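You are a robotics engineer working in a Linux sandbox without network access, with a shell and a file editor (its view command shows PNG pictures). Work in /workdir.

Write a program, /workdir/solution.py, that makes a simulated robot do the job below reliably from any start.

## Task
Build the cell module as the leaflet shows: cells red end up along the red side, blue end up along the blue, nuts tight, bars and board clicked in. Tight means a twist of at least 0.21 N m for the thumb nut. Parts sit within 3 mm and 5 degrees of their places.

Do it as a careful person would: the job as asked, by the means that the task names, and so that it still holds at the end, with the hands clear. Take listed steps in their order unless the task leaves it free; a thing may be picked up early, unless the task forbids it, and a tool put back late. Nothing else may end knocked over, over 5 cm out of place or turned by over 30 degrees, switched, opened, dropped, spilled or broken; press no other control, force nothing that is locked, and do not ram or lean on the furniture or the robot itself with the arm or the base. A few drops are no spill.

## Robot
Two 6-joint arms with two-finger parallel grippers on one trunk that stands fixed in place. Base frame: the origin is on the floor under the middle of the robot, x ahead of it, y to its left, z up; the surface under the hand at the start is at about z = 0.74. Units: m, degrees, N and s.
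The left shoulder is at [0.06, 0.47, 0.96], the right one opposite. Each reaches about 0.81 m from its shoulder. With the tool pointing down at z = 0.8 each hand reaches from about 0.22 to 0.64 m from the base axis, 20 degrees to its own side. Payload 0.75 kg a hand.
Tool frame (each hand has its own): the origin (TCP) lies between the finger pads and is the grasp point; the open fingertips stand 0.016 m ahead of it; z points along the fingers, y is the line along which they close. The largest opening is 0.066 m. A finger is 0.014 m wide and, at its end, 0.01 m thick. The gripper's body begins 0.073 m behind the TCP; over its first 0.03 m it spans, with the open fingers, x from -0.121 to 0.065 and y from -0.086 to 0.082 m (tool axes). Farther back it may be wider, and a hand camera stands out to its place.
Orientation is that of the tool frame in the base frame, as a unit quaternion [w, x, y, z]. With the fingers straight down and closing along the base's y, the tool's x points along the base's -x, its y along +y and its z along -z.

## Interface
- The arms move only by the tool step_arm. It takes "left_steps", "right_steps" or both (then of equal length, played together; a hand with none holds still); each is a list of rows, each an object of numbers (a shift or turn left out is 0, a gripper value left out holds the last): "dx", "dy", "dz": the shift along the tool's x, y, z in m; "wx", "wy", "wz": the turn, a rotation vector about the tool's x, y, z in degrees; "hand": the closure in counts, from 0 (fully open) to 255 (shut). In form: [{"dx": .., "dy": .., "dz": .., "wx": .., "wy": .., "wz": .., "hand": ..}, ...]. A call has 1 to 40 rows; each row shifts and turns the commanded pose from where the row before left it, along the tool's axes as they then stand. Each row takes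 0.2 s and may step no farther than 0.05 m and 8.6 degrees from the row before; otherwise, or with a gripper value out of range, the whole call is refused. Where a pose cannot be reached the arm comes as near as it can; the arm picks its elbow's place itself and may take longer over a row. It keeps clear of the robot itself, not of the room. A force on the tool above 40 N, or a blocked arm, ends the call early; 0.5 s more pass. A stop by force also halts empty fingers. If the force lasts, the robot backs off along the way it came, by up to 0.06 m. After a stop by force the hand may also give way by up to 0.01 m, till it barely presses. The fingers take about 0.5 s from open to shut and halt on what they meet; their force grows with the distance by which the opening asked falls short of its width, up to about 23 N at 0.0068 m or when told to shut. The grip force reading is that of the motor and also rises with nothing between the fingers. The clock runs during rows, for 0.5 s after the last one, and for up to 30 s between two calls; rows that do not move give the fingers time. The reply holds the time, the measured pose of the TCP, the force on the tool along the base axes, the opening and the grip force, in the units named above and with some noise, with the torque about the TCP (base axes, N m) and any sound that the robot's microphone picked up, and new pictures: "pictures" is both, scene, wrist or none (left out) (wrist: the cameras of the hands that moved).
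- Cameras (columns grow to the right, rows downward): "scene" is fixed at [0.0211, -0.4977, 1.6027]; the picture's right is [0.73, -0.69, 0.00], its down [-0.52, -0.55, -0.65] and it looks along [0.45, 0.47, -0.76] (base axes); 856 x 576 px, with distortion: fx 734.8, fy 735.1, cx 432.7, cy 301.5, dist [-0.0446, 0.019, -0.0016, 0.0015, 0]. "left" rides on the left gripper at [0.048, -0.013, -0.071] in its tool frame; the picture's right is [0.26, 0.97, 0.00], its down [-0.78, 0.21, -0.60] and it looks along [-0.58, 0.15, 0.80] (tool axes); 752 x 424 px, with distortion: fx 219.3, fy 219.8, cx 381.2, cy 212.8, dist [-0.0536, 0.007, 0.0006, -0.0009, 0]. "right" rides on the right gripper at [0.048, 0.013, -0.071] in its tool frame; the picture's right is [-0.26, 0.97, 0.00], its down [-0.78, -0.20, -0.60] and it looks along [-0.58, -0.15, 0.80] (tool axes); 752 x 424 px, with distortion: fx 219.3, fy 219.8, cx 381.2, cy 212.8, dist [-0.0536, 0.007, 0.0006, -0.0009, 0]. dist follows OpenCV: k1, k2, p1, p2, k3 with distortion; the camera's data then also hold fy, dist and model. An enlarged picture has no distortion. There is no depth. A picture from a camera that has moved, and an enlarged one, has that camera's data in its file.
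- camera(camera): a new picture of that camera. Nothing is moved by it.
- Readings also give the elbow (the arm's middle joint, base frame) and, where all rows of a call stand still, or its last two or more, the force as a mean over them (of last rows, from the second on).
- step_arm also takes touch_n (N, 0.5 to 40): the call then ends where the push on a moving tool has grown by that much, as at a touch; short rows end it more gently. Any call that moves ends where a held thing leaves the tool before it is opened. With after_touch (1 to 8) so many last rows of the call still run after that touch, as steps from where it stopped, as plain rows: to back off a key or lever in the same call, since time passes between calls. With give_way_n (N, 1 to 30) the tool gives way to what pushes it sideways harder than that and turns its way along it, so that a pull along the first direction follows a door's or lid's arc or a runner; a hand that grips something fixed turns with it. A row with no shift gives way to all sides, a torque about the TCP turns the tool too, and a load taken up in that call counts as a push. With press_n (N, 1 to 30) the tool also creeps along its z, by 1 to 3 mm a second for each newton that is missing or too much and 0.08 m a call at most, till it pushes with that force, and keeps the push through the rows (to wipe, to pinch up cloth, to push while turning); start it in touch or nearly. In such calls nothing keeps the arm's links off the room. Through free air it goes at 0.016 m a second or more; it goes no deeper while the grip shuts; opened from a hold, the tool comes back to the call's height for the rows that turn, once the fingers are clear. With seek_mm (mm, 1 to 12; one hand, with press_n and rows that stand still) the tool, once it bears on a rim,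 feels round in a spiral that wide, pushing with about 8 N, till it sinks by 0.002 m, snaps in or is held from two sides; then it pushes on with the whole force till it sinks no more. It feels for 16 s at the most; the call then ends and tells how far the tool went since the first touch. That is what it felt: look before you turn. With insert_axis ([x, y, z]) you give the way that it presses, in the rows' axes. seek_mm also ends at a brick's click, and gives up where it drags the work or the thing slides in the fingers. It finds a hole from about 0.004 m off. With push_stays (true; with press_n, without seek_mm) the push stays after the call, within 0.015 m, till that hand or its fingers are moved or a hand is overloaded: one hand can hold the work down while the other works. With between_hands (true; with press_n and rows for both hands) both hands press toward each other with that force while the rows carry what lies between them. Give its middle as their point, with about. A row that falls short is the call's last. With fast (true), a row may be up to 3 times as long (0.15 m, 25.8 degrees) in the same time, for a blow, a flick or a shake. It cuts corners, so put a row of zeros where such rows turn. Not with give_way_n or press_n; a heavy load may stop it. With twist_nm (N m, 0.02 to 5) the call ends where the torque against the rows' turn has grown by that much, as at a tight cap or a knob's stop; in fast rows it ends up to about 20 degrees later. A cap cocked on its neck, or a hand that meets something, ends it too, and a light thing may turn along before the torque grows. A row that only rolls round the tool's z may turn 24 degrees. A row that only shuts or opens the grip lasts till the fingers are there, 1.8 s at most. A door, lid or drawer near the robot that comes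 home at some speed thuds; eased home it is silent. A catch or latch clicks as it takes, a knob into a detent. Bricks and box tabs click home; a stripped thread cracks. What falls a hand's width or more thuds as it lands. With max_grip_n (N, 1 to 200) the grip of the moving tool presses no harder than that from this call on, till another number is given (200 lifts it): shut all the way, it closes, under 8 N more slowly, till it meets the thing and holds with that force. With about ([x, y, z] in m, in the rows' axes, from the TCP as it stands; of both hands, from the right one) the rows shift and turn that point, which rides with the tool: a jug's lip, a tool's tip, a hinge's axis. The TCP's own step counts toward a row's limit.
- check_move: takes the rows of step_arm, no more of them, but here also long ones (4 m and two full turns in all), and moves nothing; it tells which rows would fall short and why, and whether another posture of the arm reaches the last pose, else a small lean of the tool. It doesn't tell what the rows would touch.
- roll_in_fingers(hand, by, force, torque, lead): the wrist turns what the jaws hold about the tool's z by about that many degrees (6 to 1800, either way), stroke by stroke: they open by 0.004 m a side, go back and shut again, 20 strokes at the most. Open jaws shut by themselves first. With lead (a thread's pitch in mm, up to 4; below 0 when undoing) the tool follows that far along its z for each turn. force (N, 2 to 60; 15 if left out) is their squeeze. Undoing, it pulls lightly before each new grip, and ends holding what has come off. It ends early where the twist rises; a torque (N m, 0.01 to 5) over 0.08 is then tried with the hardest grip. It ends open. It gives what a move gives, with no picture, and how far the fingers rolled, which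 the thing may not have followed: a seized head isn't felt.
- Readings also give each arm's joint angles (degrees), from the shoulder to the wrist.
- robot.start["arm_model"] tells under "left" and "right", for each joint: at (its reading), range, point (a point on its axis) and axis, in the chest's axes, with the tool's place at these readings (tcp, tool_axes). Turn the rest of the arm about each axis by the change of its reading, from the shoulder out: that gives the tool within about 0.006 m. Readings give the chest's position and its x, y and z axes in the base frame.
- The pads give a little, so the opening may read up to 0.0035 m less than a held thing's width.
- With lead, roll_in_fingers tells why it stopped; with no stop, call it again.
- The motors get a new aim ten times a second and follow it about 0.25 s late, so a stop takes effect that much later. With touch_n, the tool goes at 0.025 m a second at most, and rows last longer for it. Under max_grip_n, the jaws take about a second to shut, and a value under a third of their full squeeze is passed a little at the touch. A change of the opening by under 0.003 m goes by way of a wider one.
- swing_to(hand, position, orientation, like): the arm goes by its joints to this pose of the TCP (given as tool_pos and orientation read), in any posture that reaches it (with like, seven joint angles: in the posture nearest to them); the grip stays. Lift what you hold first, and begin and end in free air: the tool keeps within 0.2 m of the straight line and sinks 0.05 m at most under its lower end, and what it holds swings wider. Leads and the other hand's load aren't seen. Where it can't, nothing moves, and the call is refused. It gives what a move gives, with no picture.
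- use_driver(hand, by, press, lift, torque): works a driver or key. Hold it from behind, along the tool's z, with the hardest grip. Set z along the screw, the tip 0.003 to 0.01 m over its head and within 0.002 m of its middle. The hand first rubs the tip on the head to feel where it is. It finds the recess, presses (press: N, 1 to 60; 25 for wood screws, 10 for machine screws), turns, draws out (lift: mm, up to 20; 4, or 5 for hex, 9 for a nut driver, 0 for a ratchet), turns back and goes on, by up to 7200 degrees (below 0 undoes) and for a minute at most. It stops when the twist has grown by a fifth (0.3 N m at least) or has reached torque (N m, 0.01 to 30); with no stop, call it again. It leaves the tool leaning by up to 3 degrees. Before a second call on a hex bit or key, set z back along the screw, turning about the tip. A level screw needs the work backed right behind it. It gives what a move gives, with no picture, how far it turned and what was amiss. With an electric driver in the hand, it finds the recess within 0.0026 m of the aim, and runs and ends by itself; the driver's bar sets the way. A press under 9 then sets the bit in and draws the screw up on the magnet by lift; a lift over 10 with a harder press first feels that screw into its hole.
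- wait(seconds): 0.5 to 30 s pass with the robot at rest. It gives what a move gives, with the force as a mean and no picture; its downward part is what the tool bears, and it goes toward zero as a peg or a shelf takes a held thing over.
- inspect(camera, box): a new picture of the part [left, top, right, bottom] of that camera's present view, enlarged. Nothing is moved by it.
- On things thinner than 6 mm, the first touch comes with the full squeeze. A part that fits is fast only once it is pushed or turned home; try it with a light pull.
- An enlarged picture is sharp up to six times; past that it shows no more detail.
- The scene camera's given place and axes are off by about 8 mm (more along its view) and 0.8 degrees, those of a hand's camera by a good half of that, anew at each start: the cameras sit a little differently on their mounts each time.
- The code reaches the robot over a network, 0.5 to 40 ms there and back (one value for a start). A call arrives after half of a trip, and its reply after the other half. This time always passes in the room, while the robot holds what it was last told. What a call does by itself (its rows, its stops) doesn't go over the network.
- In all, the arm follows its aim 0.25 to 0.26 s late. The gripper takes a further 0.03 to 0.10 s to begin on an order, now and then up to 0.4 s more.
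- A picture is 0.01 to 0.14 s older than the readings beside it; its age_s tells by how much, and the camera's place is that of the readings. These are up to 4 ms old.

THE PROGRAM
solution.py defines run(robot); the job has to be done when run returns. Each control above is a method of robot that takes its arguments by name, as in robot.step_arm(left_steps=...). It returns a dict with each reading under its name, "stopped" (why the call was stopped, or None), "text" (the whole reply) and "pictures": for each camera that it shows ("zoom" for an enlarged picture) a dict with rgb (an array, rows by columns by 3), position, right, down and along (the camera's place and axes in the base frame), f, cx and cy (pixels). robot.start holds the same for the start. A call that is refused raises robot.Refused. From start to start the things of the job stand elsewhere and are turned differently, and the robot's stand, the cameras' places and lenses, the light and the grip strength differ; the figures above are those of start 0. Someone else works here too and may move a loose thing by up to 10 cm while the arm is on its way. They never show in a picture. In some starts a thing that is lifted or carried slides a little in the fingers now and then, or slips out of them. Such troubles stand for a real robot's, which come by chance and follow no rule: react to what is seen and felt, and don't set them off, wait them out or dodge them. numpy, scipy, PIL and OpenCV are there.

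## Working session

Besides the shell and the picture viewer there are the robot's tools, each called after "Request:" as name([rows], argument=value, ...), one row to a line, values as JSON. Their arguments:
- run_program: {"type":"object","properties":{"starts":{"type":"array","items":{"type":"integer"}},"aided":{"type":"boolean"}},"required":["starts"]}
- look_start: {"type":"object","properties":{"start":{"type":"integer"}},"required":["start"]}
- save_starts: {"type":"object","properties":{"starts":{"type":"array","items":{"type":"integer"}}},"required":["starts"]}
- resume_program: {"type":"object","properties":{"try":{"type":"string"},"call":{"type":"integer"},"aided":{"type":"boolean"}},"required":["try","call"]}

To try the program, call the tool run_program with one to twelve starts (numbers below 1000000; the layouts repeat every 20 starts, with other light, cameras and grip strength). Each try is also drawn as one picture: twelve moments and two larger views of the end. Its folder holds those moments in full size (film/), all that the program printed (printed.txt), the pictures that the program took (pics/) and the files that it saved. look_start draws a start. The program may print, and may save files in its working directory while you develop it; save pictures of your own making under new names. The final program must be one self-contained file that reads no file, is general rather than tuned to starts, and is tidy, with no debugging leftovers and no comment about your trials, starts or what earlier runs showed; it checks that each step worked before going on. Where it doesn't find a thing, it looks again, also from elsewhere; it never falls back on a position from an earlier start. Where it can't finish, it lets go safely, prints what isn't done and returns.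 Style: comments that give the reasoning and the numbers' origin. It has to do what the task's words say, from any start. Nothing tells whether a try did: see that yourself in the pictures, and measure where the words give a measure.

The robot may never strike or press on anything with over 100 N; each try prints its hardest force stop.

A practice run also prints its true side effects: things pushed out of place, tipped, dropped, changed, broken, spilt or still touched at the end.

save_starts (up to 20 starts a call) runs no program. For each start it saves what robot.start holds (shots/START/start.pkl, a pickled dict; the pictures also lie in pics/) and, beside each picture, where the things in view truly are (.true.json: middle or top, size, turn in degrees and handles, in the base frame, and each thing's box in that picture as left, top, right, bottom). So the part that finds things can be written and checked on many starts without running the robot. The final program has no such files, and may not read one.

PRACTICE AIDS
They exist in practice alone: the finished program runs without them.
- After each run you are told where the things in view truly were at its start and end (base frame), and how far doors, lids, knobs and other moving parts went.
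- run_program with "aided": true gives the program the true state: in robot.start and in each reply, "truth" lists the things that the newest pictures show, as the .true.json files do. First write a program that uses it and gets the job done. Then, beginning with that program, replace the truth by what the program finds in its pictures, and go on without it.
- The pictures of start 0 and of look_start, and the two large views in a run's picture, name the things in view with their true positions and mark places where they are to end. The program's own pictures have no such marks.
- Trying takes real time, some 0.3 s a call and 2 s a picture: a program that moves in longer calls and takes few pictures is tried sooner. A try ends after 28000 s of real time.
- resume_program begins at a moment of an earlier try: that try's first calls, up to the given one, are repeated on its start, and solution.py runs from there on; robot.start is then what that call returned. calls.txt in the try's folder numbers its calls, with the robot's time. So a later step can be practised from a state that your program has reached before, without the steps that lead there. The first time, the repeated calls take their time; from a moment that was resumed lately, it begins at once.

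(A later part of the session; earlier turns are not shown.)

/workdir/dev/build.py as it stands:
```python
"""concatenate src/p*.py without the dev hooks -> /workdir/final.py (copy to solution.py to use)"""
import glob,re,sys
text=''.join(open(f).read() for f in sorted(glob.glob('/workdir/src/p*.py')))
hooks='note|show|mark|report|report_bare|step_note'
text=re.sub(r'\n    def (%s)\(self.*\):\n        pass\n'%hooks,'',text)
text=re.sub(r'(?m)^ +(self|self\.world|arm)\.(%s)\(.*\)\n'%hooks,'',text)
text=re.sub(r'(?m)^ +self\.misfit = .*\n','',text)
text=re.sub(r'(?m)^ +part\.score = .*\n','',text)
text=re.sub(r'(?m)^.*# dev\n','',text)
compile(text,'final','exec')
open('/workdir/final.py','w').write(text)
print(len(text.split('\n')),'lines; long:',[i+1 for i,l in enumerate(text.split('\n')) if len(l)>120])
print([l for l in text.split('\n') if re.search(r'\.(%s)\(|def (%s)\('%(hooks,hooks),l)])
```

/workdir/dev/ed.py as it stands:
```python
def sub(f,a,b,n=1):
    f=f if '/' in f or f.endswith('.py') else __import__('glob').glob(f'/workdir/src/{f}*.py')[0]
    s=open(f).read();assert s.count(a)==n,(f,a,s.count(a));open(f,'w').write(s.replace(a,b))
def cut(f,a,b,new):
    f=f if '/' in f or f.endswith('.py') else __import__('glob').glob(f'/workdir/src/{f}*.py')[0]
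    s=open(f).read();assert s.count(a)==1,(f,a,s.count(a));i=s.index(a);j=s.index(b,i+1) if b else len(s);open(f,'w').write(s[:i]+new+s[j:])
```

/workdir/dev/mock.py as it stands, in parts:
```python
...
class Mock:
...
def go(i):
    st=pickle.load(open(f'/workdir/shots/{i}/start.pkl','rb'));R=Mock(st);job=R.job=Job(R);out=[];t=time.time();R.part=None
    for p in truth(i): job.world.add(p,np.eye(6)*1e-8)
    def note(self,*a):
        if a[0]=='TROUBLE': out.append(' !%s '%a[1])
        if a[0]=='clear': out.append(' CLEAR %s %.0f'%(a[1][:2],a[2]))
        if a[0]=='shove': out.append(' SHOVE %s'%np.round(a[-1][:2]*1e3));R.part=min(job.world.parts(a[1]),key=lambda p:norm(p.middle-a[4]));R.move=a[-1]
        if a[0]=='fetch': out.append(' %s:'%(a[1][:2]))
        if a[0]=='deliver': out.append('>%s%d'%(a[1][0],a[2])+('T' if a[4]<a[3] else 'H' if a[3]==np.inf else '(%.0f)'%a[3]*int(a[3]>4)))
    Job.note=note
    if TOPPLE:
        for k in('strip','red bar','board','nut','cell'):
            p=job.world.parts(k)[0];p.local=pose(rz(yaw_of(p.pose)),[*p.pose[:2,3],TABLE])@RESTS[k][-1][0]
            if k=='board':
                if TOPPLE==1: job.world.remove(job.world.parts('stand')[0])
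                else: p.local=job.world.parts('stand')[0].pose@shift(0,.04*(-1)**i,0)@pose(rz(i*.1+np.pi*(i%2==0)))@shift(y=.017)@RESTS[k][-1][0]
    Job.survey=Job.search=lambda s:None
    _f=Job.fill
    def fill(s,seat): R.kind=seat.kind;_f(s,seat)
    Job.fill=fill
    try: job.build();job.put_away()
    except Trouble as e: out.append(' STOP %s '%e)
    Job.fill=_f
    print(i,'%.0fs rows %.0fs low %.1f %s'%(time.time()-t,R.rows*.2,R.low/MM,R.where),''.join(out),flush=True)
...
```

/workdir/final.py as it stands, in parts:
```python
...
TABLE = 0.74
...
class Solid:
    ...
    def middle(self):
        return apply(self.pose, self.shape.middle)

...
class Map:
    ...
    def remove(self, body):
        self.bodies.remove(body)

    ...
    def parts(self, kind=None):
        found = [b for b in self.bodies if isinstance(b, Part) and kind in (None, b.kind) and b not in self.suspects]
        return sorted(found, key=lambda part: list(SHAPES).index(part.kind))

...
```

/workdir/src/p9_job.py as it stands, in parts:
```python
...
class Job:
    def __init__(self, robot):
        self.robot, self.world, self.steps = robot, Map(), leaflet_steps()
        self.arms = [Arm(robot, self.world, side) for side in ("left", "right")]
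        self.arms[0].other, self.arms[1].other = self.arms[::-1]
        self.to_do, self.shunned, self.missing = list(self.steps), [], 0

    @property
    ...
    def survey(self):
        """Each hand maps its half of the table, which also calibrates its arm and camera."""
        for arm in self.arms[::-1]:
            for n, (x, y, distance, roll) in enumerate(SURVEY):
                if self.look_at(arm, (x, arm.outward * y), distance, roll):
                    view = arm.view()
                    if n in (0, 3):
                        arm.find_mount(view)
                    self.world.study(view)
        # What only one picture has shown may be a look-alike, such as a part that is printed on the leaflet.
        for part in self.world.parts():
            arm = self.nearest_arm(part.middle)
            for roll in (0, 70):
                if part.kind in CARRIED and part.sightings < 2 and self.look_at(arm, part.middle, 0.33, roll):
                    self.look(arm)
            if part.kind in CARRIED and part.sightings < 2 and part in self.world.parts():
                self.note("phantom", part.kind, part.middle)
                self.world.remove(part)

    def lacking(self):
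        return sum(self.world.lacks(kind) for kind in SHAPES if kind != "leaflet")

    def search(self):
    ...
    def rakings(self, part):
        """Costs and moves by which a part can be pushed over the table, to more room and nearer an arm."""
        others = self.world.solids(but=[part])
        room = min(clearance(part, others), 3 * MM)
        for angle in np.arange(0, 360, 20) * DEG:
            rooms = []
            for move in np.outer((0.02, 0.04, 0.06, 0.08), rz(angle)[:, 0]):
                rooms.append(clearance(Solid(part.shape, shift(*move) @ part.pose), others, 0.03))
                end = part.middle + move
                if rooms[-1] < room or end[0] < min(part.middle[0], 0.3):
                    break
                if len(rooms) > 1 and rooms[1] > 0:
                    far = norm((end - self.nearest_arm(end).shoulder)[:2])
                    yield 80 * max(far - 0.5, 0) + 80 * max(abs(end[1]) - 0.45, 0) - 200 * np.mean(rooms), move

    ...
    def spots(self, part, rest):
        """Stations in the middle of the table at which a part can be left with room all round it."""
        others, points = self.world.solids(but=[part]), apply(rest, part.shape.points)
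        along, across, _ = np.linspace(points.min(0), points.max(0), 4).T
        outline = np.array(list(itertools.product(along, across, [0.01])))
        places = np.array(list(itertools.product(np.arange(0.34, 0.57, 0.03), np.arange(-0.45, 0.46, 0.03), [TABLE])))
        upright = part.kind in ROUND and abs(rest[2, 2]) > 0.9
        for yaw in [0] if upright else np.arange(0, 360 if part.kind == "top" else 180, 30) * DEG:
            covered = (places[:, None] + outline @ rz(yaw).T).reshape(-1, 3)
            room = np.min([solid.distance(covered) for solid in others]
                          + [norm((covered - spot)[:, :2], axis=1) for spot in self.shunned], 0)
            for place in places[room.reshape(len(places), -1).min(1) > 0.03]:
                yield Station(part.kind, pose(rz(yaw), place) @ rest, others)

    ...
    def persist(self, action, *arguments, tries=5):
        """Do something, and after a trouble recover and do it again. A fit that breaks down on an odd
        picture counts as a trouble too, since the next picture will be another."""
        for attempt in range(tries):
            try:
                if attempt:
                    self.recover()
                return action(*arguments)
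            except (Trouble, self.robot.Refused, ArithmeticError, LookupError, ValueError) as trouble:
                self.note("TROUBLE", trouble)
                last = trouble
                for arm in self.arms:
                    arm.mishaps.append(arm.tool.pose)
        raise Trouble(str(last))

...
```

```bash
cd /workdir && cat > /tmp/e.py <<'EOF'
from ed import *
sub('p9','''        self.to_do, self.shunned, self.missing = list(self.steps), [], 0
''','''        self.to_do, self.shunned, self.missing, self.brink = list(self.steps), [], 0, 0
''')
sub('p9','''                self.world.remove(part)

    def lacking(self):''','''                self.world.remove(part)
        # The table's near edge differs with the robot's stand, so nothing is put nearer than the parts were laid out.
        self.brink = min((part.middle[0] for part in self.world.parts()), default=0)

    def lacking(self):''')
sub('p9','end[0] < min(part.middle[0], 0.3):','end[0] < min(part.middle[0], self.brink):')
sub('p9','''        places = np.array(list(itertools.product(np.arange(0.34, 0.57, 0.03), np.arange(-0.45, 0.46, 0.03), [TABLE])))
''','''        rows, columns = np.arange(max(self.brink, 0.34), 0.57, 0.03), np.arange(-0.45, 0.46, 0.03)
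        places = np.array(list(itertools.product(rows, columns, [TABLE])))
''')
sub('p9','''                self.note("TROUBLE", trouble)
''','''                self.note("TROUBLE", trouble)
                print(f"Trouble: {trouble}.")
''')
EOF
PYTHONPATH=dev python /tmp/e.py && python dev/build.py && python dev/unused.py; sed -i 's/    Job.survey=Job.search=lambda s:None/    Job.survey=Job.search=lambda s:None;job.brink=min(p.middle[0] for p in job.world.parts())/' dev/mock.py; cd dev && (CHECK=1 timeout 550 python mock.py 2 13 3 5 2>&1 | tail -8)
```

```text
2564 lines; long: []
[]
unused def run
2 40s rows 619s low 0.4 let_go:cell  st:>l24T st:>r24T st:>r0 ce:>l16 ce:>l24(5) ce:>l0T ce:>r16 ce:>l0T ce:>r16 ce:>l0H>r0 ce:>l0H>r0 ce:>l0H>r0 ce:>r52H>l0T ce:>r16 to:>r0 nu:>r8T nu:>r0 nu:>r40T nu:>r0 re:>r0 bl:>r0 bo:>r8
13 42s rows 508s low 1.3 take:nut  st:>l32T st:>l0 ce:>l0 ce:>l0 ce:>l0 ce:>l0 ce:>l0H>r24 ce:>l0H>r16 ce:>l0H>r8 ce:>l16H>r0 to:>r24(4) nu:>l32T nu:>l0 nu:>r16T nu:>r0 re:>r16(5) bl:>r24(5) bo:>r40(9)
3 30s rows 467s low 1.9 insert:cell  st:>l32T st:>r-8 ce:>r8 ce:>r16 ce:>r16 ce:>r-24(6) ce:>l0H>r0 ce:>l0H>r0 ce:>l0H>r0 ce:>l0H>r0 to:>r0 nu:>r0 nu:>r8T nu:>r0 re:>r0 bl:>r0 bo:>r16
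5 40s rows 556s low 0.3 insert:cell  st:>l40T st:>r40T st:>r0 ce:>r16 ce:>l16T ce:>r24(5) ce:>r24(5) ce:>l16T ce:>r24(5) ce:>l0H>r0 ce:>l0H>r0 ce:>l0H>r0 ce:>l0H>r0 to:>r0 nu:>r0 nu:>r0 re:>r0 bl:>r8 bo:>r8
```

```bash
cd /workdir && cat > /tmp/e.py <<'EOF'
from ed import *
sub('p9','''        # The table's near edge differs with the robot's stand, so nothing is put nearer than the parts were laid out.
        self.brink = min((part.middle[0] for part in self.world.parts()), default=0)
''','''        # The table's near edge differs with the robot's stand. The nearest part shows how far it surely reaches:
        # to that part's own rim, at least 10 mm nearer than its middle.
        self.brink = min((part.middle[0] for part in self.world.parts()), default=0) - 0.02
''')
sub('p9','''        rows, columns = np.arange(max(self.brink, 0.34), 0.57, 0.03), np.arange(-0.45, 0.46, 0.03)
        places = np.array(list(itertools.product(rows, columns, [TABLE])))
''','''        places = np.array(list(itertools.product(np.arange(0.34, 0.57, 0.03), np.arange(-0.45, 0.46, 0.03), [TABLE])))
        places = places[places[:, 0] > self.brink]
''')
sub('p9','''The nearest part shows how far it surely reaches:
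        # to that part's own rim, at least 10 mm nearer than its middle.
''','''Parts are laid out some 0.05 m from it,
        # so nothing is put more than 0.02 m nearer than the nearest of them.
''')
EOF
PYTHONPATH=dev python /tmp/e.py && python dev/build.py && python dev/unused.py; sed -i 's/job.brink=min(p.middle\[0\] for p in job.world.parts())/job.brink=min(p.middle[0] for p in job.world.parts())-.02/' dev/mock.py; cd dev && (CHECK=1 timeout 550 python mock.py 2 13 3 5 2>&1 | tail -8); grep -n "brink" ../final.py; grep -n -B3 "self.brink = min" ../final.py
```

```text
2565 lines; long: []
[]
unused def run
2 36s rows 597s low 0.4 let_go:cell  st:>l24T st:>r-16 ce:>l16 ce:>l24(5) ce:>l0T ce:>r16 ce:>l0T ce:>r16 ce:>l0H>r0 ce:>l0H>r0 ce:>l0H>r0 ce:>r52H>l0T ce:>r16 to:>r0 nu:>r8T nu:>r0 nu:>r40T nu:>r0 re:>r0 bl:>r0 bo:>r8
13 42s rows 505s low 1.3 take:nut  st:>l40T st:>l0 ce:>l0 ce:>l0 ce:>l0 ce:>l0 ce:>l0H>r24 ce:>l0H>r16 ce:>l0H>r8 ce:>l16H>r0 to:>r24(4) nu:>l32T nu:>l0 nu:>r16T nu:>r0 re:>r16(5) bl:>r24(5) bo:>r40(9)
3 35s rows 546s low 3.0 let_go:cell  st:>l32T st:>r0 ce:>r8 ce:>r16 ce:>r16 ce:>l16T ce:>r0 ce:>l0H>r0 ce:>l0H>r0 ce:>l0H>r0 ce:>r24H>l0T ce:>l16T ce:>r0 to:>r0 nu:>r0 nu:>r8T nu:>r0 re:>r0 bl:>r0 bo:>r16
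5 39s rows 552s low 0.3 insert:cell  st:>l32T st:>r32T st:>r0 ce:>r16 ce:>l16T ce:>r16 ce:>r24(5) ce:>l16T ce:>r16 ce:>l0H>r0 ce:>l0H>r0 ce:>l0H>r0 ce:>l0H>r0 to:>r0 nu:>r0 nu:>r0 re:>r0 bl:>r8 bo:>r8
1845:        self.to_do, self.shunned, self.missing, self.brink = list(self.steps), [], 0, 0
1899:        self.brink = min((part.middle[0] for part in self.world.parts()), default=0) - 0.02
2078:                if rooms[-1] < room or end[0] < min(part.middle[0], self.brink):
2375:        places = places[places[:, 0] > self.brink]
1896-                self.world.remove(part)
1897-        # The table's near edge differs with the robot's stand. Parts are laid out some 0.05 m from it,
1898-        # so nothing is put more than 0.02 m nearer than the nearest of them.
1899:        self.brink = min((part.middle[0] for part in self.world.parts()), default=0) - 0.02
```

```bash
cd /workdir && cp -r src old/src_034 && cp final.py solution.py && python -c "import ast;ast.parse(open('solution.py').read())"
```

```text
(no output)
```

Request:
run_program(starts=[312,313,314,315,316,317,318,319,322,333,342,362])

```text
start 312: the program ran to its end; ended at 1417 s after 983 calls; force stops 0; side effects: none; picture: runs/034_start312/film.png
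truly, at the start (base frame, m): black cell holder middle [0.315, -0.108, 0.788], turned -109.0 degrees; round cell middle [0.301, 0.285, 0.775], turned 76.0 degrees; round cell middle [0.405, 0.236, 0.78], turned -101.0 degrees; round cell middle [0.395, 0.187, 0.78], turned -101.0 degrees; round cell middle [0.386, 0.138, 0.78], turned -101.0 degrees; round cell middle [0.468, 0.275, 0.78], turned -101.0 degrees; round cell middle [0.459, 0.226, 0.78], turned -101.0 degrees; round cell middle [0.449, 0.177, 0.78], turned -101.0 degrees; round cell middle [0.436, 0.063, 0.775], turned 136.0 degrees; cooling strip middle [0.565, 0.008, 0.762], turned -22.0 degrees; white top holder middle [0.407, -0.319, 0.756], turned -67.0 degrees; thumb nut middle [0.545, -0.263, 0.749], turned 141.0 degrees; red collector bar middle [0.443, -0.146, 0.755], turned 107.0 degrees; thumb nut middle [0.509, -0.059, 0.749], turned 130.0 degrees; blue collector bar middle [0.618, -0.265, 0.755], turned -60.0 degrees; green monitor board middle [0.55, -0.152, 0.764], turned -105.0 degrees
truly, at the end (base frame, m): black cell holder middle [0.313, -0.11, 0.788], turned -109.0 degrees; round cell middle [0.348, -0.081, 0.781], turned -35.0 degrees; round cell middle [0.34, -0.105, 0.781], turned 127.0 degrees; round cell middle [0.295, -0.09, 0.781], turned -133.0 degrees; round cell middle [0.286, -0.114, 0.781], turned -87.0 degrees; round cell middle [0.278, -0.139, 0.781], turned -146.0 degrees; round cell middle [0.323, -0.154, 0.781], turned 122.0 degrees; round cell middle [0.332, -0.13, 0.781], turned 97.0 degrees; round cell middle [0.303, -0.066, 0.781], turned 161.0 degrees; cooling strip middle [0.313, -0.11, 0.768], turned 71.0 degrees; white top holder middle [0.314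, -0.11, 0.824], turned -109.0 degrees; thumb nut middle [0.335, -0.044, 0.831], turned -83.0 degrees; red collector bar middle [0.288, -0.102, 0.837], turned 71.0 degrees; thumb nut middle [0.291, -0.176, 0.83], turned 69.0 degrees; blue collector bar middle [0.34, -0.119, 0.837], turned -109.0 degrees; green monitor board middle [0.314, -0.11, 0.848], turned -109.0 degrees
A nut is tight; the wrist read 0.49 N m.
A nut is tight; the wrist read 0.41 N m.
A nut is tight; the wrist read 0.57 N m.
The module is built.

start 313: the program ran to its end; ended at 1619 s after 1071 calls; force stops 0; side effects: none; picture: runs/034_start313/film.png
truly, at the start (base frame, m): black cell holder middle [0.388, 0.059, 0.788], turned -154.0 degrees; round cell middle [0.408, 0.387, 0.775], turned -14.0 degrees; round cell middle [0.402, 0.275, 0.78], turned -90.0 degrees; round cell middle [0.402, 0.225, 0.78], turned -90.0 degrees; round cell middle [0.402, 0.175, 0.78], turned -90.0 degrees; round cell middle [0.585, 0.328, 0.775], turned -92.0 degrees; round cell middle [0.457, 0.275, 0.78], turned -90.0 degrees; round cell middle [0.457, 0.225, 0.78], turned -90.0 degrees; round cell middle [0.532, 0.048, 0.775], turned -47.0 degrees; cooling strip middle [0.615, 0.062, 0.762], turned 112.0 degrees; white top holder middle [0.389, -0.303, 0.756], turned 81.0 degrees; thumb nut middle [0.467, -0.072, 0.749], turned -54.0 degrees; red collector bar middle [0.489, -0.146, 0.755], turned 153.0 degrees; thumb nut middle [0.636, -0.265, 0.749], turned -84.0 degrees; blue collector bar middle [0.627, -0.143, 0.755], turned -174.0 degrees; green monitor board middle [0.603, -0.043, 0.764], turned -85.0 degrees
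truly, at the end (base frame, m): black cell holder middle [0.386, 0.061, 0.788], turned -156.0 degrees; round cell middle [0.432, 0.055, 0.781], turned 93.0 degrees; round cell middle [0.412, 0.099, 0.781], turned -75.0 degrees; round cell middle [0.341, 0.067, 0.781], turned 139.0 degrees; round cell middle [0.365, 0.078, 0.781], turned -9.0 degrees; round cell middle [0.388, 0.088, 0.781], turned -65.0 degrees; round cell middle [0.384, 0.034, 0.781], turned 103.0 degrees; round cell middle [0.408, 0.045, 0.781], turned 86.0 degrees; round cell middle [0.361, 0.023, 0.781], turned -158.0 degrees; cooling strip middle [0.386, 0.061, 0.768], turned -156.0 degrees; white top holder middle [0.386, 0.061, 0.824], turned -155.0 degrees; thumb nut middle [0.45, 0.09, 0.83], turned -39.0 degrees; red collector bar middle [0.375, 0.086, 0.836], turned 24.0 degrees; thumb nut middle [0.322, 0.032, 0.83], turned -175.0 degrees; blue collector bar middle [0.398, 0.036, 0.837], turned -155.0 degrees; green monitor board middle [0.386, 0.061, 0.848], turned 26.0 degrees
A nut is tight; the wrist read 0.40 N m.
A nut is tight; the wrist read 0.41 N m.
A nut is tight; the wrist read 0.46 N m.
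Trouble: the right arm was stopped: stopped in row 1 (right hand): the held thing left the tool; the commanded pose is now the measured one.
The module is built.

start 314: the program ran to its end; ended at 2717 s after 1306 calls; force stops 0; side effects: none; picture: runs/034_start314/film.png
truly, at the start (base frame, m): black cell holder middle [0.378, -0.071, 0.788], turned -45.0 degrees; round cell middle [0.308, 0.355, 0.775], turned 142.0 degrees; round cell middle [0.349, 0.183, 0.78], turned -91.0 degrees; round cell middle [0.347, 0.133, 0.78], turned -91.0 degrees; round cell middle [0.346, 0.084, 0.78], turned -91.0 degrees; round cell middle [0.405, 0.232, 0.78], turned -91.0 degrees; round cell middle [0.404, 0.182, 0.78], turned -91.0 degrees; round cell middle [0.402, 0.132, 0.78], turned -91.0 degrees; round cell middle [0.51, 0.003, 0.775], turned -11.0 degrees; cooling strip middle [0.557, 0.065, 0.762], turned -85.0 degrees; white top holder middle [0.338, -0.402, 0.756], turned -98.0 degrees; thumb nut middle [0.55, -0.074, 0.749], turned 34.0 degrees; red collector bar middle [0.459, -0.275, 0.755], turned 96.0 degrees; thumb nut middle [0.512, -0.232, 0.749], turned 106.0 degrees; blue collector bar middle [0.469, -0.402, 0.755], turned -119.0 degrees; green monitor board middle [0.639, -0.082, 0.764], turned -101.0 degrees
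truly, at the end (base frame, m): black cell holder middle [0.38, -0.071, 0.788], turned -45.0 degrees; round cell middle [0.388, -0.045, 0.781], turned -37.0 degrees; round cell middle [0.425, -0.081, 0.781], turned -1.0 degrees; round cell middle [0.354, -0.078, 0.781], turned -79.0 degrees; round cell middle [0.336, -0.06, 0.781], turned -110.0 degrees; round cell middle [0.406, -0.063, 0.781], turned -171.0 degrees; round cell middle [0.391, -0.115, 0.781], turned -148.0 degrees; round cell middle [0.37, -0.026, 0.781], turned 60.0 degrees; round cell middle [0.372, -0.096, 0.781], turned -12.0 degrees; cooling strip middle [0.38, -0.071, 0.768], turned -45.0 degrees; white top holder middle [0.381, -0.07, 0.824], turned -45.0 degrees; thumb nut middle [0.429, -0.12, 0.83], turned -30.0 degrees; red collector bar middle [0.361, -0.09, 0.836], turned 134.0 degrees; thumb nut middle [0.331, -0.021, 0.83], turned 135.0 degrees; blue collector bar middle [0.4, -0.051, 0.837], turned -45.0 degrees; green monitor board middle [0.361, -0.445, 0.76], turned 1.0 degrees
A nut is tight; the wrist read 0.41 N m.
A nut is tight; the wrist read 0.45 N m.
A nut is tight; the wrist read 0.45 N m.
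Trouble: no board is to be seen.
Trouble: no board is to be seen.
Trouble: no board is to be seen.
Trouble: no board is to be seen.
Trouble: no board is to be seen.
Stopped: no board is to be seen.
Not done: board.

start 315: the program ran to its end; ended at 1318 s after 869 calls; force stops 0; side effects: none; picture: runs/034_start315/film.png
truly, at the start (base frame, m): black cell holder middle [0.326, -0.052, 0.788], turned -121.0 degrees; round cell middle [0.451, 0.302, 0.775], turned 166.0 degrees; round cell middle [0.324, 0.222, 0.78], turned -100.0 degrees; round cell middle [0.316, 0.172, 0.78], turned -100.0 degrees; round cell middle [0.308, 0.123, 0.78], turned -100.0 degrees; round cell middle [0.387, 0.262, 0.78], turned -100.0 degrees; round cell middle [0.379, 0.212, 0.78], turned -100.0 degrees; round cell middle [0.37, 0.163, 0.78], turned -100.0 degrees; round cell middle [0.447, -0.107, 0.775], turned 161.0 degrees; cooling strip middle [0.614, 0.156, 0.762], turned 13.0 degrees; white top holder middle [0.363, -0.314, 0.756], turned 141.0 degrees; thumb nut middle [0.461, -0.046, 0.749], turned 30.0 degrees; red collector bar middle [0.542, -0.372, 0.755], turned 31.0 degrees; thumb nut middle [0.486, -0.196, 0.749], turned 64.0 degrees; blue collector bar middle [0.58, -0.286, 0.755], turned 30.0 degrees; green monitor board middle [0.597, -0.102, 0.764], turned -61.0 degrees
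truly, at the end (base frame, m): black cell holder middle [0.325, -0.053, 0.788], turned -120.0 degrees; round cell middle [0.324, -0.008, 0.781], turned 169.0 degrees; round cell middle [0.285, -0.075, 0.781], turned -163.0 degrees; round cell middle [0.366, -0.031, 0.781], turned 117.0 degrees; round cell middle [0.298, -0.053, 0.781], turned -141.0 degrees; round cell middle [0.34, -0.076, 0.781], turned 87.0 degrees; round cell middle [0.327, -0.099, 0.781], turned 119.0 degrees; round cell middle [0.353, -0.054, 0.781], turned 84.0 degrees; round cell middle [0.311, -0.03, 0.781], turned 180.0 degrees; cooling strip middle [0.325, -0.054, 0.768], turned -120.0 degrees; white top holder middle [0.326, -0.054, 0.824], turned -120.0 degrees; thumb nut middle [0.29, -0.114, 0.83], turned -57.0 degrees; red collector bar middle [0.302, -0.04, 0.837], turned 60.0 degrees; thumb nut middle [0.36, 0.007, 0.83], turned 82.0 degrees; blue collector bar middle [0.35, -0.067, 0.836], turned 60.0 degrees; green monitor board middle [0.326, -0.054, 0.848], turned -120.0 degrees
A nut is tight; the wrist read 0.41 N m.
A nut is tight; the wrist read 0.40 N m.
A nut is tight; the wrist read 0.48 N m.
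The module is built.

start 316: the program ran to its end; ended at 1371 s after 909 calls; force stops 0; side effects: none; picture: runs/034_start316/film.png
truly, at the start (base frame, m): black cell holder middle [0.33, -0.05, 0.788], turned -90.0 degrees; round cell middle [0.322, 0.358, 0.775], turned 41.0 degrees; round cell middle [0.349, 0.277, 0.78], turned -101.0 degrees; round cell middle [0.339, 0.228, 0.78], turned -101.0 degrees; round cell middle [0.308, 0.065, 0.775], turned 119.0 degrees; round cell middle [0.412, 0.316, 0.78], turned -101.0 degrees; round cell middle [0.403, 0.267, 0.78], turned -101.0 degrees; round cell middle [0.393, 0.217, 0.78], turned -101.0 degrees; round cell middle [0.394, 0.088, 0.775], turned 23.0 degrees; cooling strip middle [0.598, 0.128, 0.762], turned 13.0 degrees; white top holder middle [0.364, -0.282, 0.756], turned -108.0 degrees; thumb nut middle [0.463, -0.234, 0.749], turned 50.0 degrees; red collector bar middle [0.435, -0.086, 0.755], turned -82.0 degrees; thumb nut middle [0.516, -0.395, 0.749], turned -45.0 degrees; blue collector bar middle [0.552, -0.268, 0.755], turned -5.0 degrees; green monitor board middle [0.565, -0.006, 0.764], turned -52.0 degrees
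truly, at the end (base frame, m): black cell holder middle [0.33, -0.048, 0.788], turned -90.0 degrees; round cell middle [0.306, -0.035, 0.781], turned -25.0 degrees; round cell middle [0.306, -0.061, 0.781], turned -134.0 degrees; round cell middle [0.306, -0.088, 0.781], turned -153.0 degrees; round cell middle [0.354, -0.01, 0.781], turned -95.0 degrees; round cell middle [0.354, -0.087, 0.781], turned -14.0 degrees; round cell middle [0.354, -0.061, 0.781], turned 114.0 degrees; round cell middle [0.354, -0.036, 0.781], turned 117.0 degrees; round cell middle [0.306, -0.01, 0.781], turned 85.0 degrees; cooling strip middle [0.329, -0.049, 0.768], turned -90.0 degrees; white top holder middle [0.33, -0.049, 0.824], turned -90.0 degrees; thumb nut middle [0.33, -0.118, 0.83], turned 29.0 degrees; red collector bar middle [0.303, -0.049, 0.837], turned 90.0 degrees; thumb nut middle [0.33, 0.022, 0.831], turned -2.0 degrees; blue collector bar middle [0.358, -0.049, 0.836], turned -90.0 degrees; green monitor board middle [0.331, -0.049, 0.848], turned -90.0 degrees
A nut is tight; the wrist read 0.42 N m.
A nut is tight; the wrist read 0.41 N m.
A nut is tight; the wrist read 0.43 N m.
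The module is built.

start 317: the program ran to its end; ended at 1529 s after 1048 calls; force stops 0; side effects: none; picture: runs/034_start317/film.png
truly, at the start (base frame, m): black cell holder middle [0.336, -0.119, 0.788], turned -20.0 degrees; round cell middle [0.453, 0.253, 0.775], turned -16.0 degrees; round cell middle [0.284, 0.159, 0.78], turned -92.0 degrees; round cell middle [0.282, 0.109, 0.78], turned -92.0 degrees; round cell middle [0.28, 0.059, 0.78], turned -92.0 degrees; round cell middle [0.341, 0.207, 0.78], turned -92.0 degrees; round cell middle [0.339, 0.157, 0.78], turned -92.0 degrees; round cell middle [0.337, 0.107, 0.78], turned -92.0 degrees; round cell middle [0.401, 0.085, 0.775], turned 62.0 degrees; cooling strip middle [0.534, -0.067, 0.762], turned -149.0 degrees; white top holder middle [0.371, -0.386, 0.756], turned 83.0 degrees; thumb nut middle [0.469, -0.194, 0.749], turned -152.0 degrees; red collector bar middle [0.367, -0.245, 0.755], turned -14.0 degrees; thumb nut middle [0.496, -0.268, 0.749], turned -121.0 degrees; blue collector bar middle [0.55, -0.301, 0.755], turned 86.0 degrees; green monitor board middle [0.55, -0.178, 0.764], turned -90.0 degrees
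truly, at the end (base frame, m): black cell holder middle [0.336, -0.119, 0.788], turned -19.0 degrees; round cell middle [0.308, -0.084, 0.781], turned 33.0 degrees; round cell middle [0.332, -0.093, 0.781], turned 22.0 degrees; round cell middle [0.316, -0.138, 0.781], turned -154.0 degrees; round cell middle [0.292, -0.129, 0.781], turned -74.0 degrees; round cell middle [0.357, -0.101, 0.781], turned 24.0 degrees; round cell middle [0.381, -0.109, 0.781], turned 31.0 degrees; round cell middle [0.34, -0.146, 0.781], turned -7.0 degrees; round cell middle [0.365, -0.155, 0.781], turned -21.0 degrees; cooling strip middle [0.337, -0.119, 0.768], turned -19.0 degrees; white top holder middle [0.336, -0.119, 0.824], turned -19.0 degrees; thumb nut middle [0.402, -0.143, 0.83], turned -159.0 degrees; red collector bar middle [0.327, -0.145, 0.837], turned -20.0 degrees; thumb nut middle [0.27, -0.096, 0.831], turned 4.0 degrees; blue collector bar middle [0.346, -0.093, 0.837], turned 161.0 degrees; green monitor board middle [0.337, -0.119, 0.848], turned -19.0 degrees
Trouble: the right arm was stopped: stopped in row 10 (right hand): the held thing left the tool; the commanded pose is now the measured one.
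A nut is tight; the wrist read 0.41 N m.
A nut is tight; the wrist read 0.40 N m.
A nut is tight; the wrist read 0.43 N m.
The module is built.

start 318: the program ran to its end; ended at 1513 s after 1037 calls; force stops 0; side effects: none; picture: runs/034_start318/film.png
truly, at the start (base frame, m): black cell holder middle [0.375, -0.141, 0.788], turned -175.0 degrees; round cell middle [0.338, 0.156, 0.775], turned -43.0 degrees; round cell middle [0.505, 0.186, 0.78], turned -89.0 degrees; round cell middle [0.505, 0.136, 0.78], turned -89.0 degrees; round cell middle [0.506, 0.086, 0.78], turned -89.0 degrees; round cell middle [0.559, 0.237, 0.78], turned -89.0 degrees; round cell middle [0.56, 0.187, 0.78], turned -89.0 degrees; round cell middle [0.56, 0.137, 0.78], turned -89.0 degrees; round cell middle [0.419, 0.004, 0.775], turned 51.0 degrees; cooling strip middle [0.58, -0.023, 0.762], turned 173.0 degrees; white top holder middle [0.379, -0.347, 0.756], turned 132.0 degrees; thumb nut middle [0.551, -0.269, 0.749], turned -151.0 degrees; red collector bar middle [0.412, -0.227, 0.755], turned 178.0 degrees; thumb nut middle [0.639, -0.305, 0.749], turned -14.0 degrees; blue collector bar middle [0.534, -0.374, 0.755], turned -168.0 degrees; green monitor board middle [0.583, -0.195, 0.764], turned -83.0 degrees
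truly, at the end (base frame, m): black cell holder middle [0.374, -0.144, 0.788], turned -176.0 degrees; round cell middle [0.386, -0.12, 0.781], turned -148.0 degrees; round cell middle [0.335, -0.123, 0.781], turned -142.0 degrees; round cell middle [0.363, -0.169, 0.781], turned 66.0 degrees; round cell middle [0.36, -0.121, 0.781], turned -148.0 degrees; round cell middle [0.389, -0.167, 0.781], turned 49.0 degrees; round cell middle [0.337, -0.171, 0.781], turned -131.0 degrees; round cell middle [0.412, -0.118, 0.781], turned 23.0 degrees; cooling strip middle [0.375, -0.144, 0.768], turned -176.0 degrees; white top holder middle [0.375, -0.145, 0.824], turned -176.0 degrees; thumb nut middle [0.444, -0.139, 0.831], turned -64.0 degrees; red collector bar middle [0.373, -0.117, 0.837], turned -176.0 degrees; thumb nut middle [0.305, -0.149, 0.83], turned -93.0 degrees; blue collector bar middle [0.376, -0.172, 0.836], turned -176.0 degrees; green monitor board middle [0.375, -0.145, 0.848], turned 4.0 degrees
A nut is tight; the wrist read 0.45 N m.
A nut is tight; the wrist read 0.45 N m.
A nut is tight; the wrist read 0.41 N m.
The module is built.

start 319: the program ran to its end; ended at 1479 s after 1017 calls; force stops 0; side effects: none; picture: runs/034_start319/film.png
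truly, at the start (base frame, m): black cell holder middle [0.363, -0.09, 0.788], turned 89.0 degrees; round cell middle [0.279, 0.355, 0.775], turned 147.0 degrees; round cell middle [0.385, 0.255, 0.78], turned -92.0 degrees; round cell middle [0.383, 0.205, 0.78], turned -92.0 degrees; round cell middle [0.381, 0.155, 0.78], turned -92.0 degrees; round cell middle [0.442, 0.303, 0.78], turned -92.0 degrees; round cell middle [0.44, 0.253, 0.78], turned -92.0 degrees; round cell middle [0.438, 0.203, 0.78], turned -92.0 degrees; round cell middle [0.506, 0.106, 0.775], turned 62.0 degrees; cooling strip middle [0.283, 0.152, 0.762], turned 72.0 degrees; white top holder middle [0.337, -0.316, 0.756], turned -66.0 degrees; thumb nut middle [0.483, -0.099, 0.749], turned -15.0 degrees; red collector bar middle [0.47, -0.261, 0.755], turned -30.0 degrees; thumb nut middle [0.463, -0.157, 0.749], turned 163.0 degrees; blue collector bar middle [0.585, -0.221, 0.755], turned -174.0 degrees; green monitor board middle [0.581, -0.014, 0.764], turned -121.0 degrees
truly, at the end (base frame, m): black cell holder middle [0.363, -0.092, 0.788], turned 89.0 degrees; round cell middle [0.338, -0.13, 0.781], turned 179.0 degrees; round cell middle [0.338, -0.104, 0.781], turned 152.0 degrees; round cell middle [0.387, -0.08, 0.781], turned -86.0 degrees; round cell middle [0.386, -0.131, 0.781], turned 51.0 degrees; round cell middle [0.34, -0.052, 0.781], turned 148.0 degrees; round cell middle [0.339, -0.078, 0.781], turned 112.0 degrees; round cell middle [0.388, -0.054, 0.781], turned -68.0 degrees; round cell middle [0.386, -0.105, 0.781], turned 38.0 degrees; cooling strip middle [0.363, -0.092, 0.768], turned -91.0 degrees; white top holder middle [0.362, -0.091, 0.824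], turned 88.0 degrees; thumb nut middle [0.365, -0.022, 0.83], turned -82.0 degrees; red collector bar middle [0.39, -0.092, 0.837], turned -91.0 degrees; thumb nut middle [0.361, -0.162, 0.831], turned -77.0 degrees; blue collector bar middle [0.335, -0.09, 0.837], turned 88.0 degrees; green monitor board middle [0.362, -0.091, 0.848], turned -92.0 degrees
Trouble: the nut was no longer where it had been seen.
A nut is tight; the wrist read 0.42 N m.
A nut is tight; the wrist read 0.42 N m.
A nut is tight; the wrist read 0.50 N m.
The module is built.

start 322: the program ran to its end; ended at 1730 s after 1176 calls; force stops 0; side effects: none; picture: runs/034_start322/film.png
truly, at the start (base frame, m): black cell holder middle [0.436, -0.086, 0.788], turned -93.0 degrees; round cell middle [0.378, 0.261, 0.775], turned 169.0 degrees; round cell middle [0.452, 0.225, 0.78], turned -90.0 degrees; round cell middle [0.452, 0.175, 0.78], turned -90.0 degrees; round cell middle [0.501, 0.042, 0.775], turned -5.0 degrees; round cell middle [0.653, 0.225, 0.775], turned -53.0 degrees; round cell middle [0.507, 0.225, 0.78], turned -90.0 degrees; round cell middle [0.507, 0.175, 0.78], turned -90.0 degrees; round cell middle [0.694, -0.072, 0.775], turned 160.0 degrees; cooling strip middle [0.607, 0.145, 0.762], turned -148.0 degrees; white top holder middle [0.431, -0.324, 0.756], turned -90.0 degrees; thumb nut middle [0.609, -0.034, 0.749], turned 128.0 degrees; red collector bar middle [0.522, -0.185, 0.755], turned 90.0 degrees; thumb nut middle [0.615, -0.236, 0.749], turned -76.0 degrees; blue collector bar middle [0.549, -0.418, 0.755], turned 57.0 degrees; green monitor board middle [0.569, -0.161, 0.764], turned -82.0 degrees
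truly, at the end (base frame, m): black cell holder middle [0.418, -0.09, 0.788], turned -84.0 degrees; round cell middle [0.444, -0.1, 0.781], turned -109.0 degrees; round cell middle [0.396, -0.105, 0.781], turned -64.0 degrees; round cell middle [0.438, -0.049, 0.781], turned -130.0 degrees; round cell middle [0.39, -0.054, 0.781], turned -2.0 degrees; round cell middle [0.393, -0.08, 0.781], turned -115.0 degrees; round cell middle [0.399, -0.131, 0.781], turned -28.0 degrees; round cell middle [0.441, -0.074, 0.781], turned 122.0 degrees; cooling strip middle [0.418, -0.09, 0.768], turned -84.0 degrees; white top holder middle [0.419, -0.09, 0.824], turned -84.0 degrees; thumb nut middle [0.426, -0.16, 0.83], turned 64.0 degrees; red collector bar middle [0.392, -0.093, 0.837], turned 96.0 degrees; thumb nut middle [0.411, -0.021, 0.831], turned 42.0 degrees; blue collector bar middle [0.446, -0.087, 0.837], turned 96.0 degrees; green monitor board middle [0.419, -0.09, 0.848], turned -84.0 degrees; cell rack middle [0.478, 0.2, 0.751], turned -90.0 degrees
A nut is tight; the wrist read 0.56 N m.
A nut is tight; the wrist read 0.41 N m.
A nut is tight; the wrist read 0.45 N m.
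The module is built.

start 333: the program ran to its end; ended at 1492 s after 998 calls; force stops 0; side effects: none; picture: runs/034_start333/film.png
truly, at the start (base frame, m): black cell holder middle [0.388, 0.059, 0.788], turned -154.0 degrees; round cell middle [0.408, 0.387, 0.775], turned -14.0 degrees; round cell middle [0.402, 0.275, 0.78], turned -90.0 degrees; round cell middle [0.402, 0.225, 0.78], turned -90.0 degrees; round cell middle [0.402, 0.175, 0.78], turned -90.0 degrees; round cell middle [0.585, 0.328, 0.775], turned -92.0 degrees; round cell middle [0.457, 0.275, 0.78], turned -90.0 degrees; round cell middle [0.457, 0.225, 0.78], turned -90.0 degrees; round cell middle [0.532, 0.048, 0.775], turned -47.0 degrees; cooling strip middle [0.615, 0.062, 0.762], turned 112.0 degrees; white top holder middle [0.389, -0.303, 0.756], turned 81.0 degrees; thumb nut middle [0.467, -0.072, 0.749], turned -54.0 degrees; red collector bar middle [0.489, -0.146, 0.755], turned 153.0 degrees; thumb nut middle [0.636, -0.265, 0.749], turned -84.0 degrees; blue collector bar middle [0.627, -0.143, 0.755], turned -174.0 degrees; green monitor board middle [0.603, -0.043, 0.764], turned -85.0 degrees
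truly, at the end (base frame, m): black cell holder middle [0.387, 0.059, 0.788], turned -154.0 degrees; round cell middle [0.388, 0.086, 0.781], turned 3.0 degrees; round cell middle [0.342, 0.064, 0.781], turned -2.0 degrees; round cell middle [0.433, 0.055, 0.781], turned 141.0 degrees; round cell middle [0.365, 0.075, 0.781], turned -14.0 degrees; round cell middle [0.412, 0.098, 0.781], turned -131.0 degrees; round cell middle [0.409, 0.044, 0.781], turned 83.0 degrees; round cell middle [0.386, 0.032, 0.781], turned 107.0 degrees; round cell middle [0.363, 0.021, 0.781], turned 0.0 degrees; cooling strip middle [0.387, 0.059, 0.768], turned 26.0 degrees; white top holder middle [0.387, 0.059, 0.824], turned -154.0 degrees; thumb nut middle [0.45, 0.09, 0.831], turned 13.0 degrees; red collector bar middle [0.375, 0.083, 0.837], turned -154.0 degrees; thumb nut middle [0.324, 0.029, 0.83], turned -159.0 degrees; blue collector bar middle [0.399, 0.034, 0.836], turned -154.0 degrees; green monitor board middle [0.387, 0.058, 0.848], turned 26.0 degrees
Trouble: the strip wasn't between the fingers.
A nut is tight; the wrist read 0.43 N m.
A nut is tight; the wrist read 0.40 N m.
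A nut is tight; the wrist read 0.44 N m.
The module is built.

start 342: the program ran to its end; ended at 1759 s after 1209 calls; force stops 0; side effects: none; picture: runs/034_start342/film.png
truly, at the start (base frame, m): black cell holder middle [0.436, -0.086, 0.788], turned -93.0 degrees; round cell middle [0.378, 0.261, 0.775], turned 169.0 degrees; round cell middle [0.452, 0.225, 0.78], turned -90.0 degrees; round cell middle [0.452, 0.175, 0.78], turned -90.0 degrees; round cell middle [0.501, 0.042, 0.775], turned -5.0 degrees; round cell middle [0.653, 0.225, 0.775], turned -53.0 degrees; round cell middle [0.507, 0.225, 0.78], turned -90.0 degrees; round cell middle [0.507, 0.175, 0.78], turned -90.0 degrees; round cell middle [0.694, -0.072, 0.775], turned 160.0 degrees; cooling strip middle [0.607, 0.145, 0.762], turned -148.0 degrees; white top holder middle [0.431, -0.324, 0.756], turned -90.0 degrees; thumb nut middle [0.609, -0.034, 0.749], turned 128.0 degrees; red collector bar middle [0.522, -0.185, 0.755], turned 90.0 degrees; thumb nut middle [0.615, -0.236, 0.749], turned -76.0 degrees; blue collector bar middle [0.549, -0.418, 0.755], turned 57.0 degrees; green monitor board middle [0.569, -0.161, 0.764], turned -82.0 degrees
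truly, at the end (base frame, m): black cell holder middle [0.421, -0.093, 0.788], turned -83.0 degrees; round cell middle [0.44, -0.051, 0.781], turned -118.0 degrees; round cell middle [0.443, -0.077, 0.781], turned 144.0 degrees; round cell middle [0.402, -0.134, 0.781], turned -40.0 degrees; round cell middle [0.392, -0.057, 0.781], turned 10.0 degrees; round cell middle [0.395, -0.083, 0.781], turned -56.0 degrees; round cell middle [0.399, -0.109, 0.781], turned -29.0 degrees; round cell middle [0.446, -0.102, 0.781], turned 144.0 degrees; round cell middle [0.45, -0.128, 0.781], turned 13.0 degrees; cooling strip middle [0.42, -0.092, 0.768], turned -83.0 degrees; white top holder middle [0.421, -0.092, 0.824], turned -82.0 degrees; thumb nut middle [0.429, -0.162, 0.83], turned 36.0 degrees; red collector bar middle [0.394, -0.096, 0.836], turned 98.0 degrees; thumb nut middle [0.412, -0.023, 0.83], turned -102.0 degrees; blue collector bar middle [0.448, -0.089, 0.837], turned 98.0 degrees; green monitor board middle [0.421, -0.092, 0.848], turned -83.0 degrees
Trouble: the cell slipped out of the right hand.
A nut is tight; the wrist read 0.43 N m.
A nut is tight; the wrist read 0.40 N m.
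A nut is tight; the wrist read 0.43 N m.
The module is built.

start 362: the program ran to its end; ended at 1570 s after 1048 calls; force stops 0; side effects: none; picture: runs/034_start362/film.png
truly, at the start (base frame, m): black cell holder middle [0.436, -0.086, 0.788], turned -93.0 degrees; round cell middle [0.378, 0.261, 0.775], turned 169.0 degrees; round cell middle [0.452, 0.225, 0.78], turned -90.0 degrees; round cell middle [0.452, 0.175, 0.78], turned -90.0 degrees; round cell middle [0.501, 0.042, 0.775], turned -5.0 degrees; round cell middle [0.653, 0.225, 0.775], turned -53.0 degrees; round cell middle [0.507, 0.225, 0.78], turned -90.0 degrees; round cell middle [0.507, 0.175, 0.78], turned -90.0 degrees; round cell middle [0.694, -0.072, 0.775], turned 160.0 degrees; cooling strip middle [0.607, 0.145, 0.762], turned -148.0 degrees; white top holder middle [0.431, -0.324, 0.756], turned -90.0 degrees; thumb nut middle [0.609, -0.034, 0.749], turned 128.0 degrees; red collector bar middle [0.522, -0.185, 0.755], turned 90.0 degrees; thumb nut middle [0.615, -0.236, 0.749], turned -76.0 degrees; blue collector bar middle [0.549, -0.418, 0.755], turned 57.0 degrees; green monitor board middle [0.569, -0.161, 0.764], turned -82.0 degrees
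truly, at the end (base frame, m): black cell holder middle [0.416, -0.095, 0.788], turned -87.0 degrees; round cell middle [0.393, -0.109, 0.781], turned 8.0 degrees; round cell middle [0.394, -0.135, 0.781], turned -37.0 degrees; round cell middle [0.438, -0.055, 0.781], turned 15.0 degrees; round cell middle [0.39, -0.058, 0.781], turned 7.0 degrees; round cell middle [0.392, -0.083, 0.781], turned -121.0 degrees; round cell middle [0.441, -0.107, 0.781], turned 149.0 degrees; round cell middle [0.44, -0.081, 0.781], turned 120.0 degrees; cooling strip middle [0.416, -0.095, 0.768], turned 93.0 degrees; white top holder middle [0.417, -0.095, 0.824], turned -87.0 degrees; thumb nut middle [0.42, -0.165, 0.83], turned 93.0 degrees; red collector bar middle [0.389, -0.096, 0.837], turned 93.0 degrees; thumb nut middle [0.412, -0.025, 0.83], turned -101.0 degrees; blue collector bar middle [0.444, -0.094, 0.836], turned 93.0 degrees; green monitor board middle [0.417, -0.095, 0.848], turned -87.0 degrees; cell rack middle [0.48, 0.2, 0.751], turned -90.0 degrees
A nut is tight; the wrist read 0.42 N m.
A nut is tight; the wrist read 0.41 N m.
A nut is tight; the wrist read 0.56 N m.
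The module is built.
```

```bash
cd /workdir && ls && ls src dev && cmp final.py solution.py && wc -l solution.py && ls runs | tail -15 && cat runs/034_start314/printed.txt && ls runs/034_start314/pics | wc -l
```

```text
dev
final.py
final_032.py
old
pics
runs
shots
solution.py
src
start0
v
dev:
D
D.pkl
L
S
W
__pycache__
build.py
core.py
d1.py
dims.py
dims2.py
drops.py
ed.py
f1.py
f2.py
fing.pkl
fing.py
harness.py
kin.py
leaf.pkl
lp.py
m2.py
meas.py
mock.py
n1.py
n2.py
n3.py
o.py
oo.py
polarity.py
q1.py
q2.py
r1.py
r2.py
rs.py
s1.py
s2.py
s3.py
s4.py
s5.py
s6.py
sc.pkl
sheet.py
sinks.py
snap.py
t1.py
t10.py
t11.py
t12.py
t13.py
t14.py
t15.py
t16.py
t17.py
t18.py
t19.py
t2.py
t20.py
t3.py
t4.py
t5.py
t6.py
t7.py
t8.py
t9.py
tv.py
unused.py
vis.py

src:
p1_geom.py
p2_shapes.py
p3_view.py
p4_kin.py
p5_map.py
p6_eye.py
p7_arm.py
p8_plan.py
p9_job.py
2564 solution.py
032_start310
032_start311
033_start302
034_start312
034_start313
034_start314
034_start315
034_start316
034_start317
034_start318
034_start319
034_start322
034_start333
034_start342
034_start362
A nut is tight; the wrist read 0.41 N m.
A nut is tight; the wrist read 0.45 N m.
A nut is tight; the wrist read 0.45 N m.
Trouble: no board is to be seen.
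Trouble: no board is to be seen.
Trouble: no board is to be seen.
Trouble: no board is to be seen.
Trouble: no board is to be seen.
Stopped: no board is to be seen.
Not done: board.
644
```

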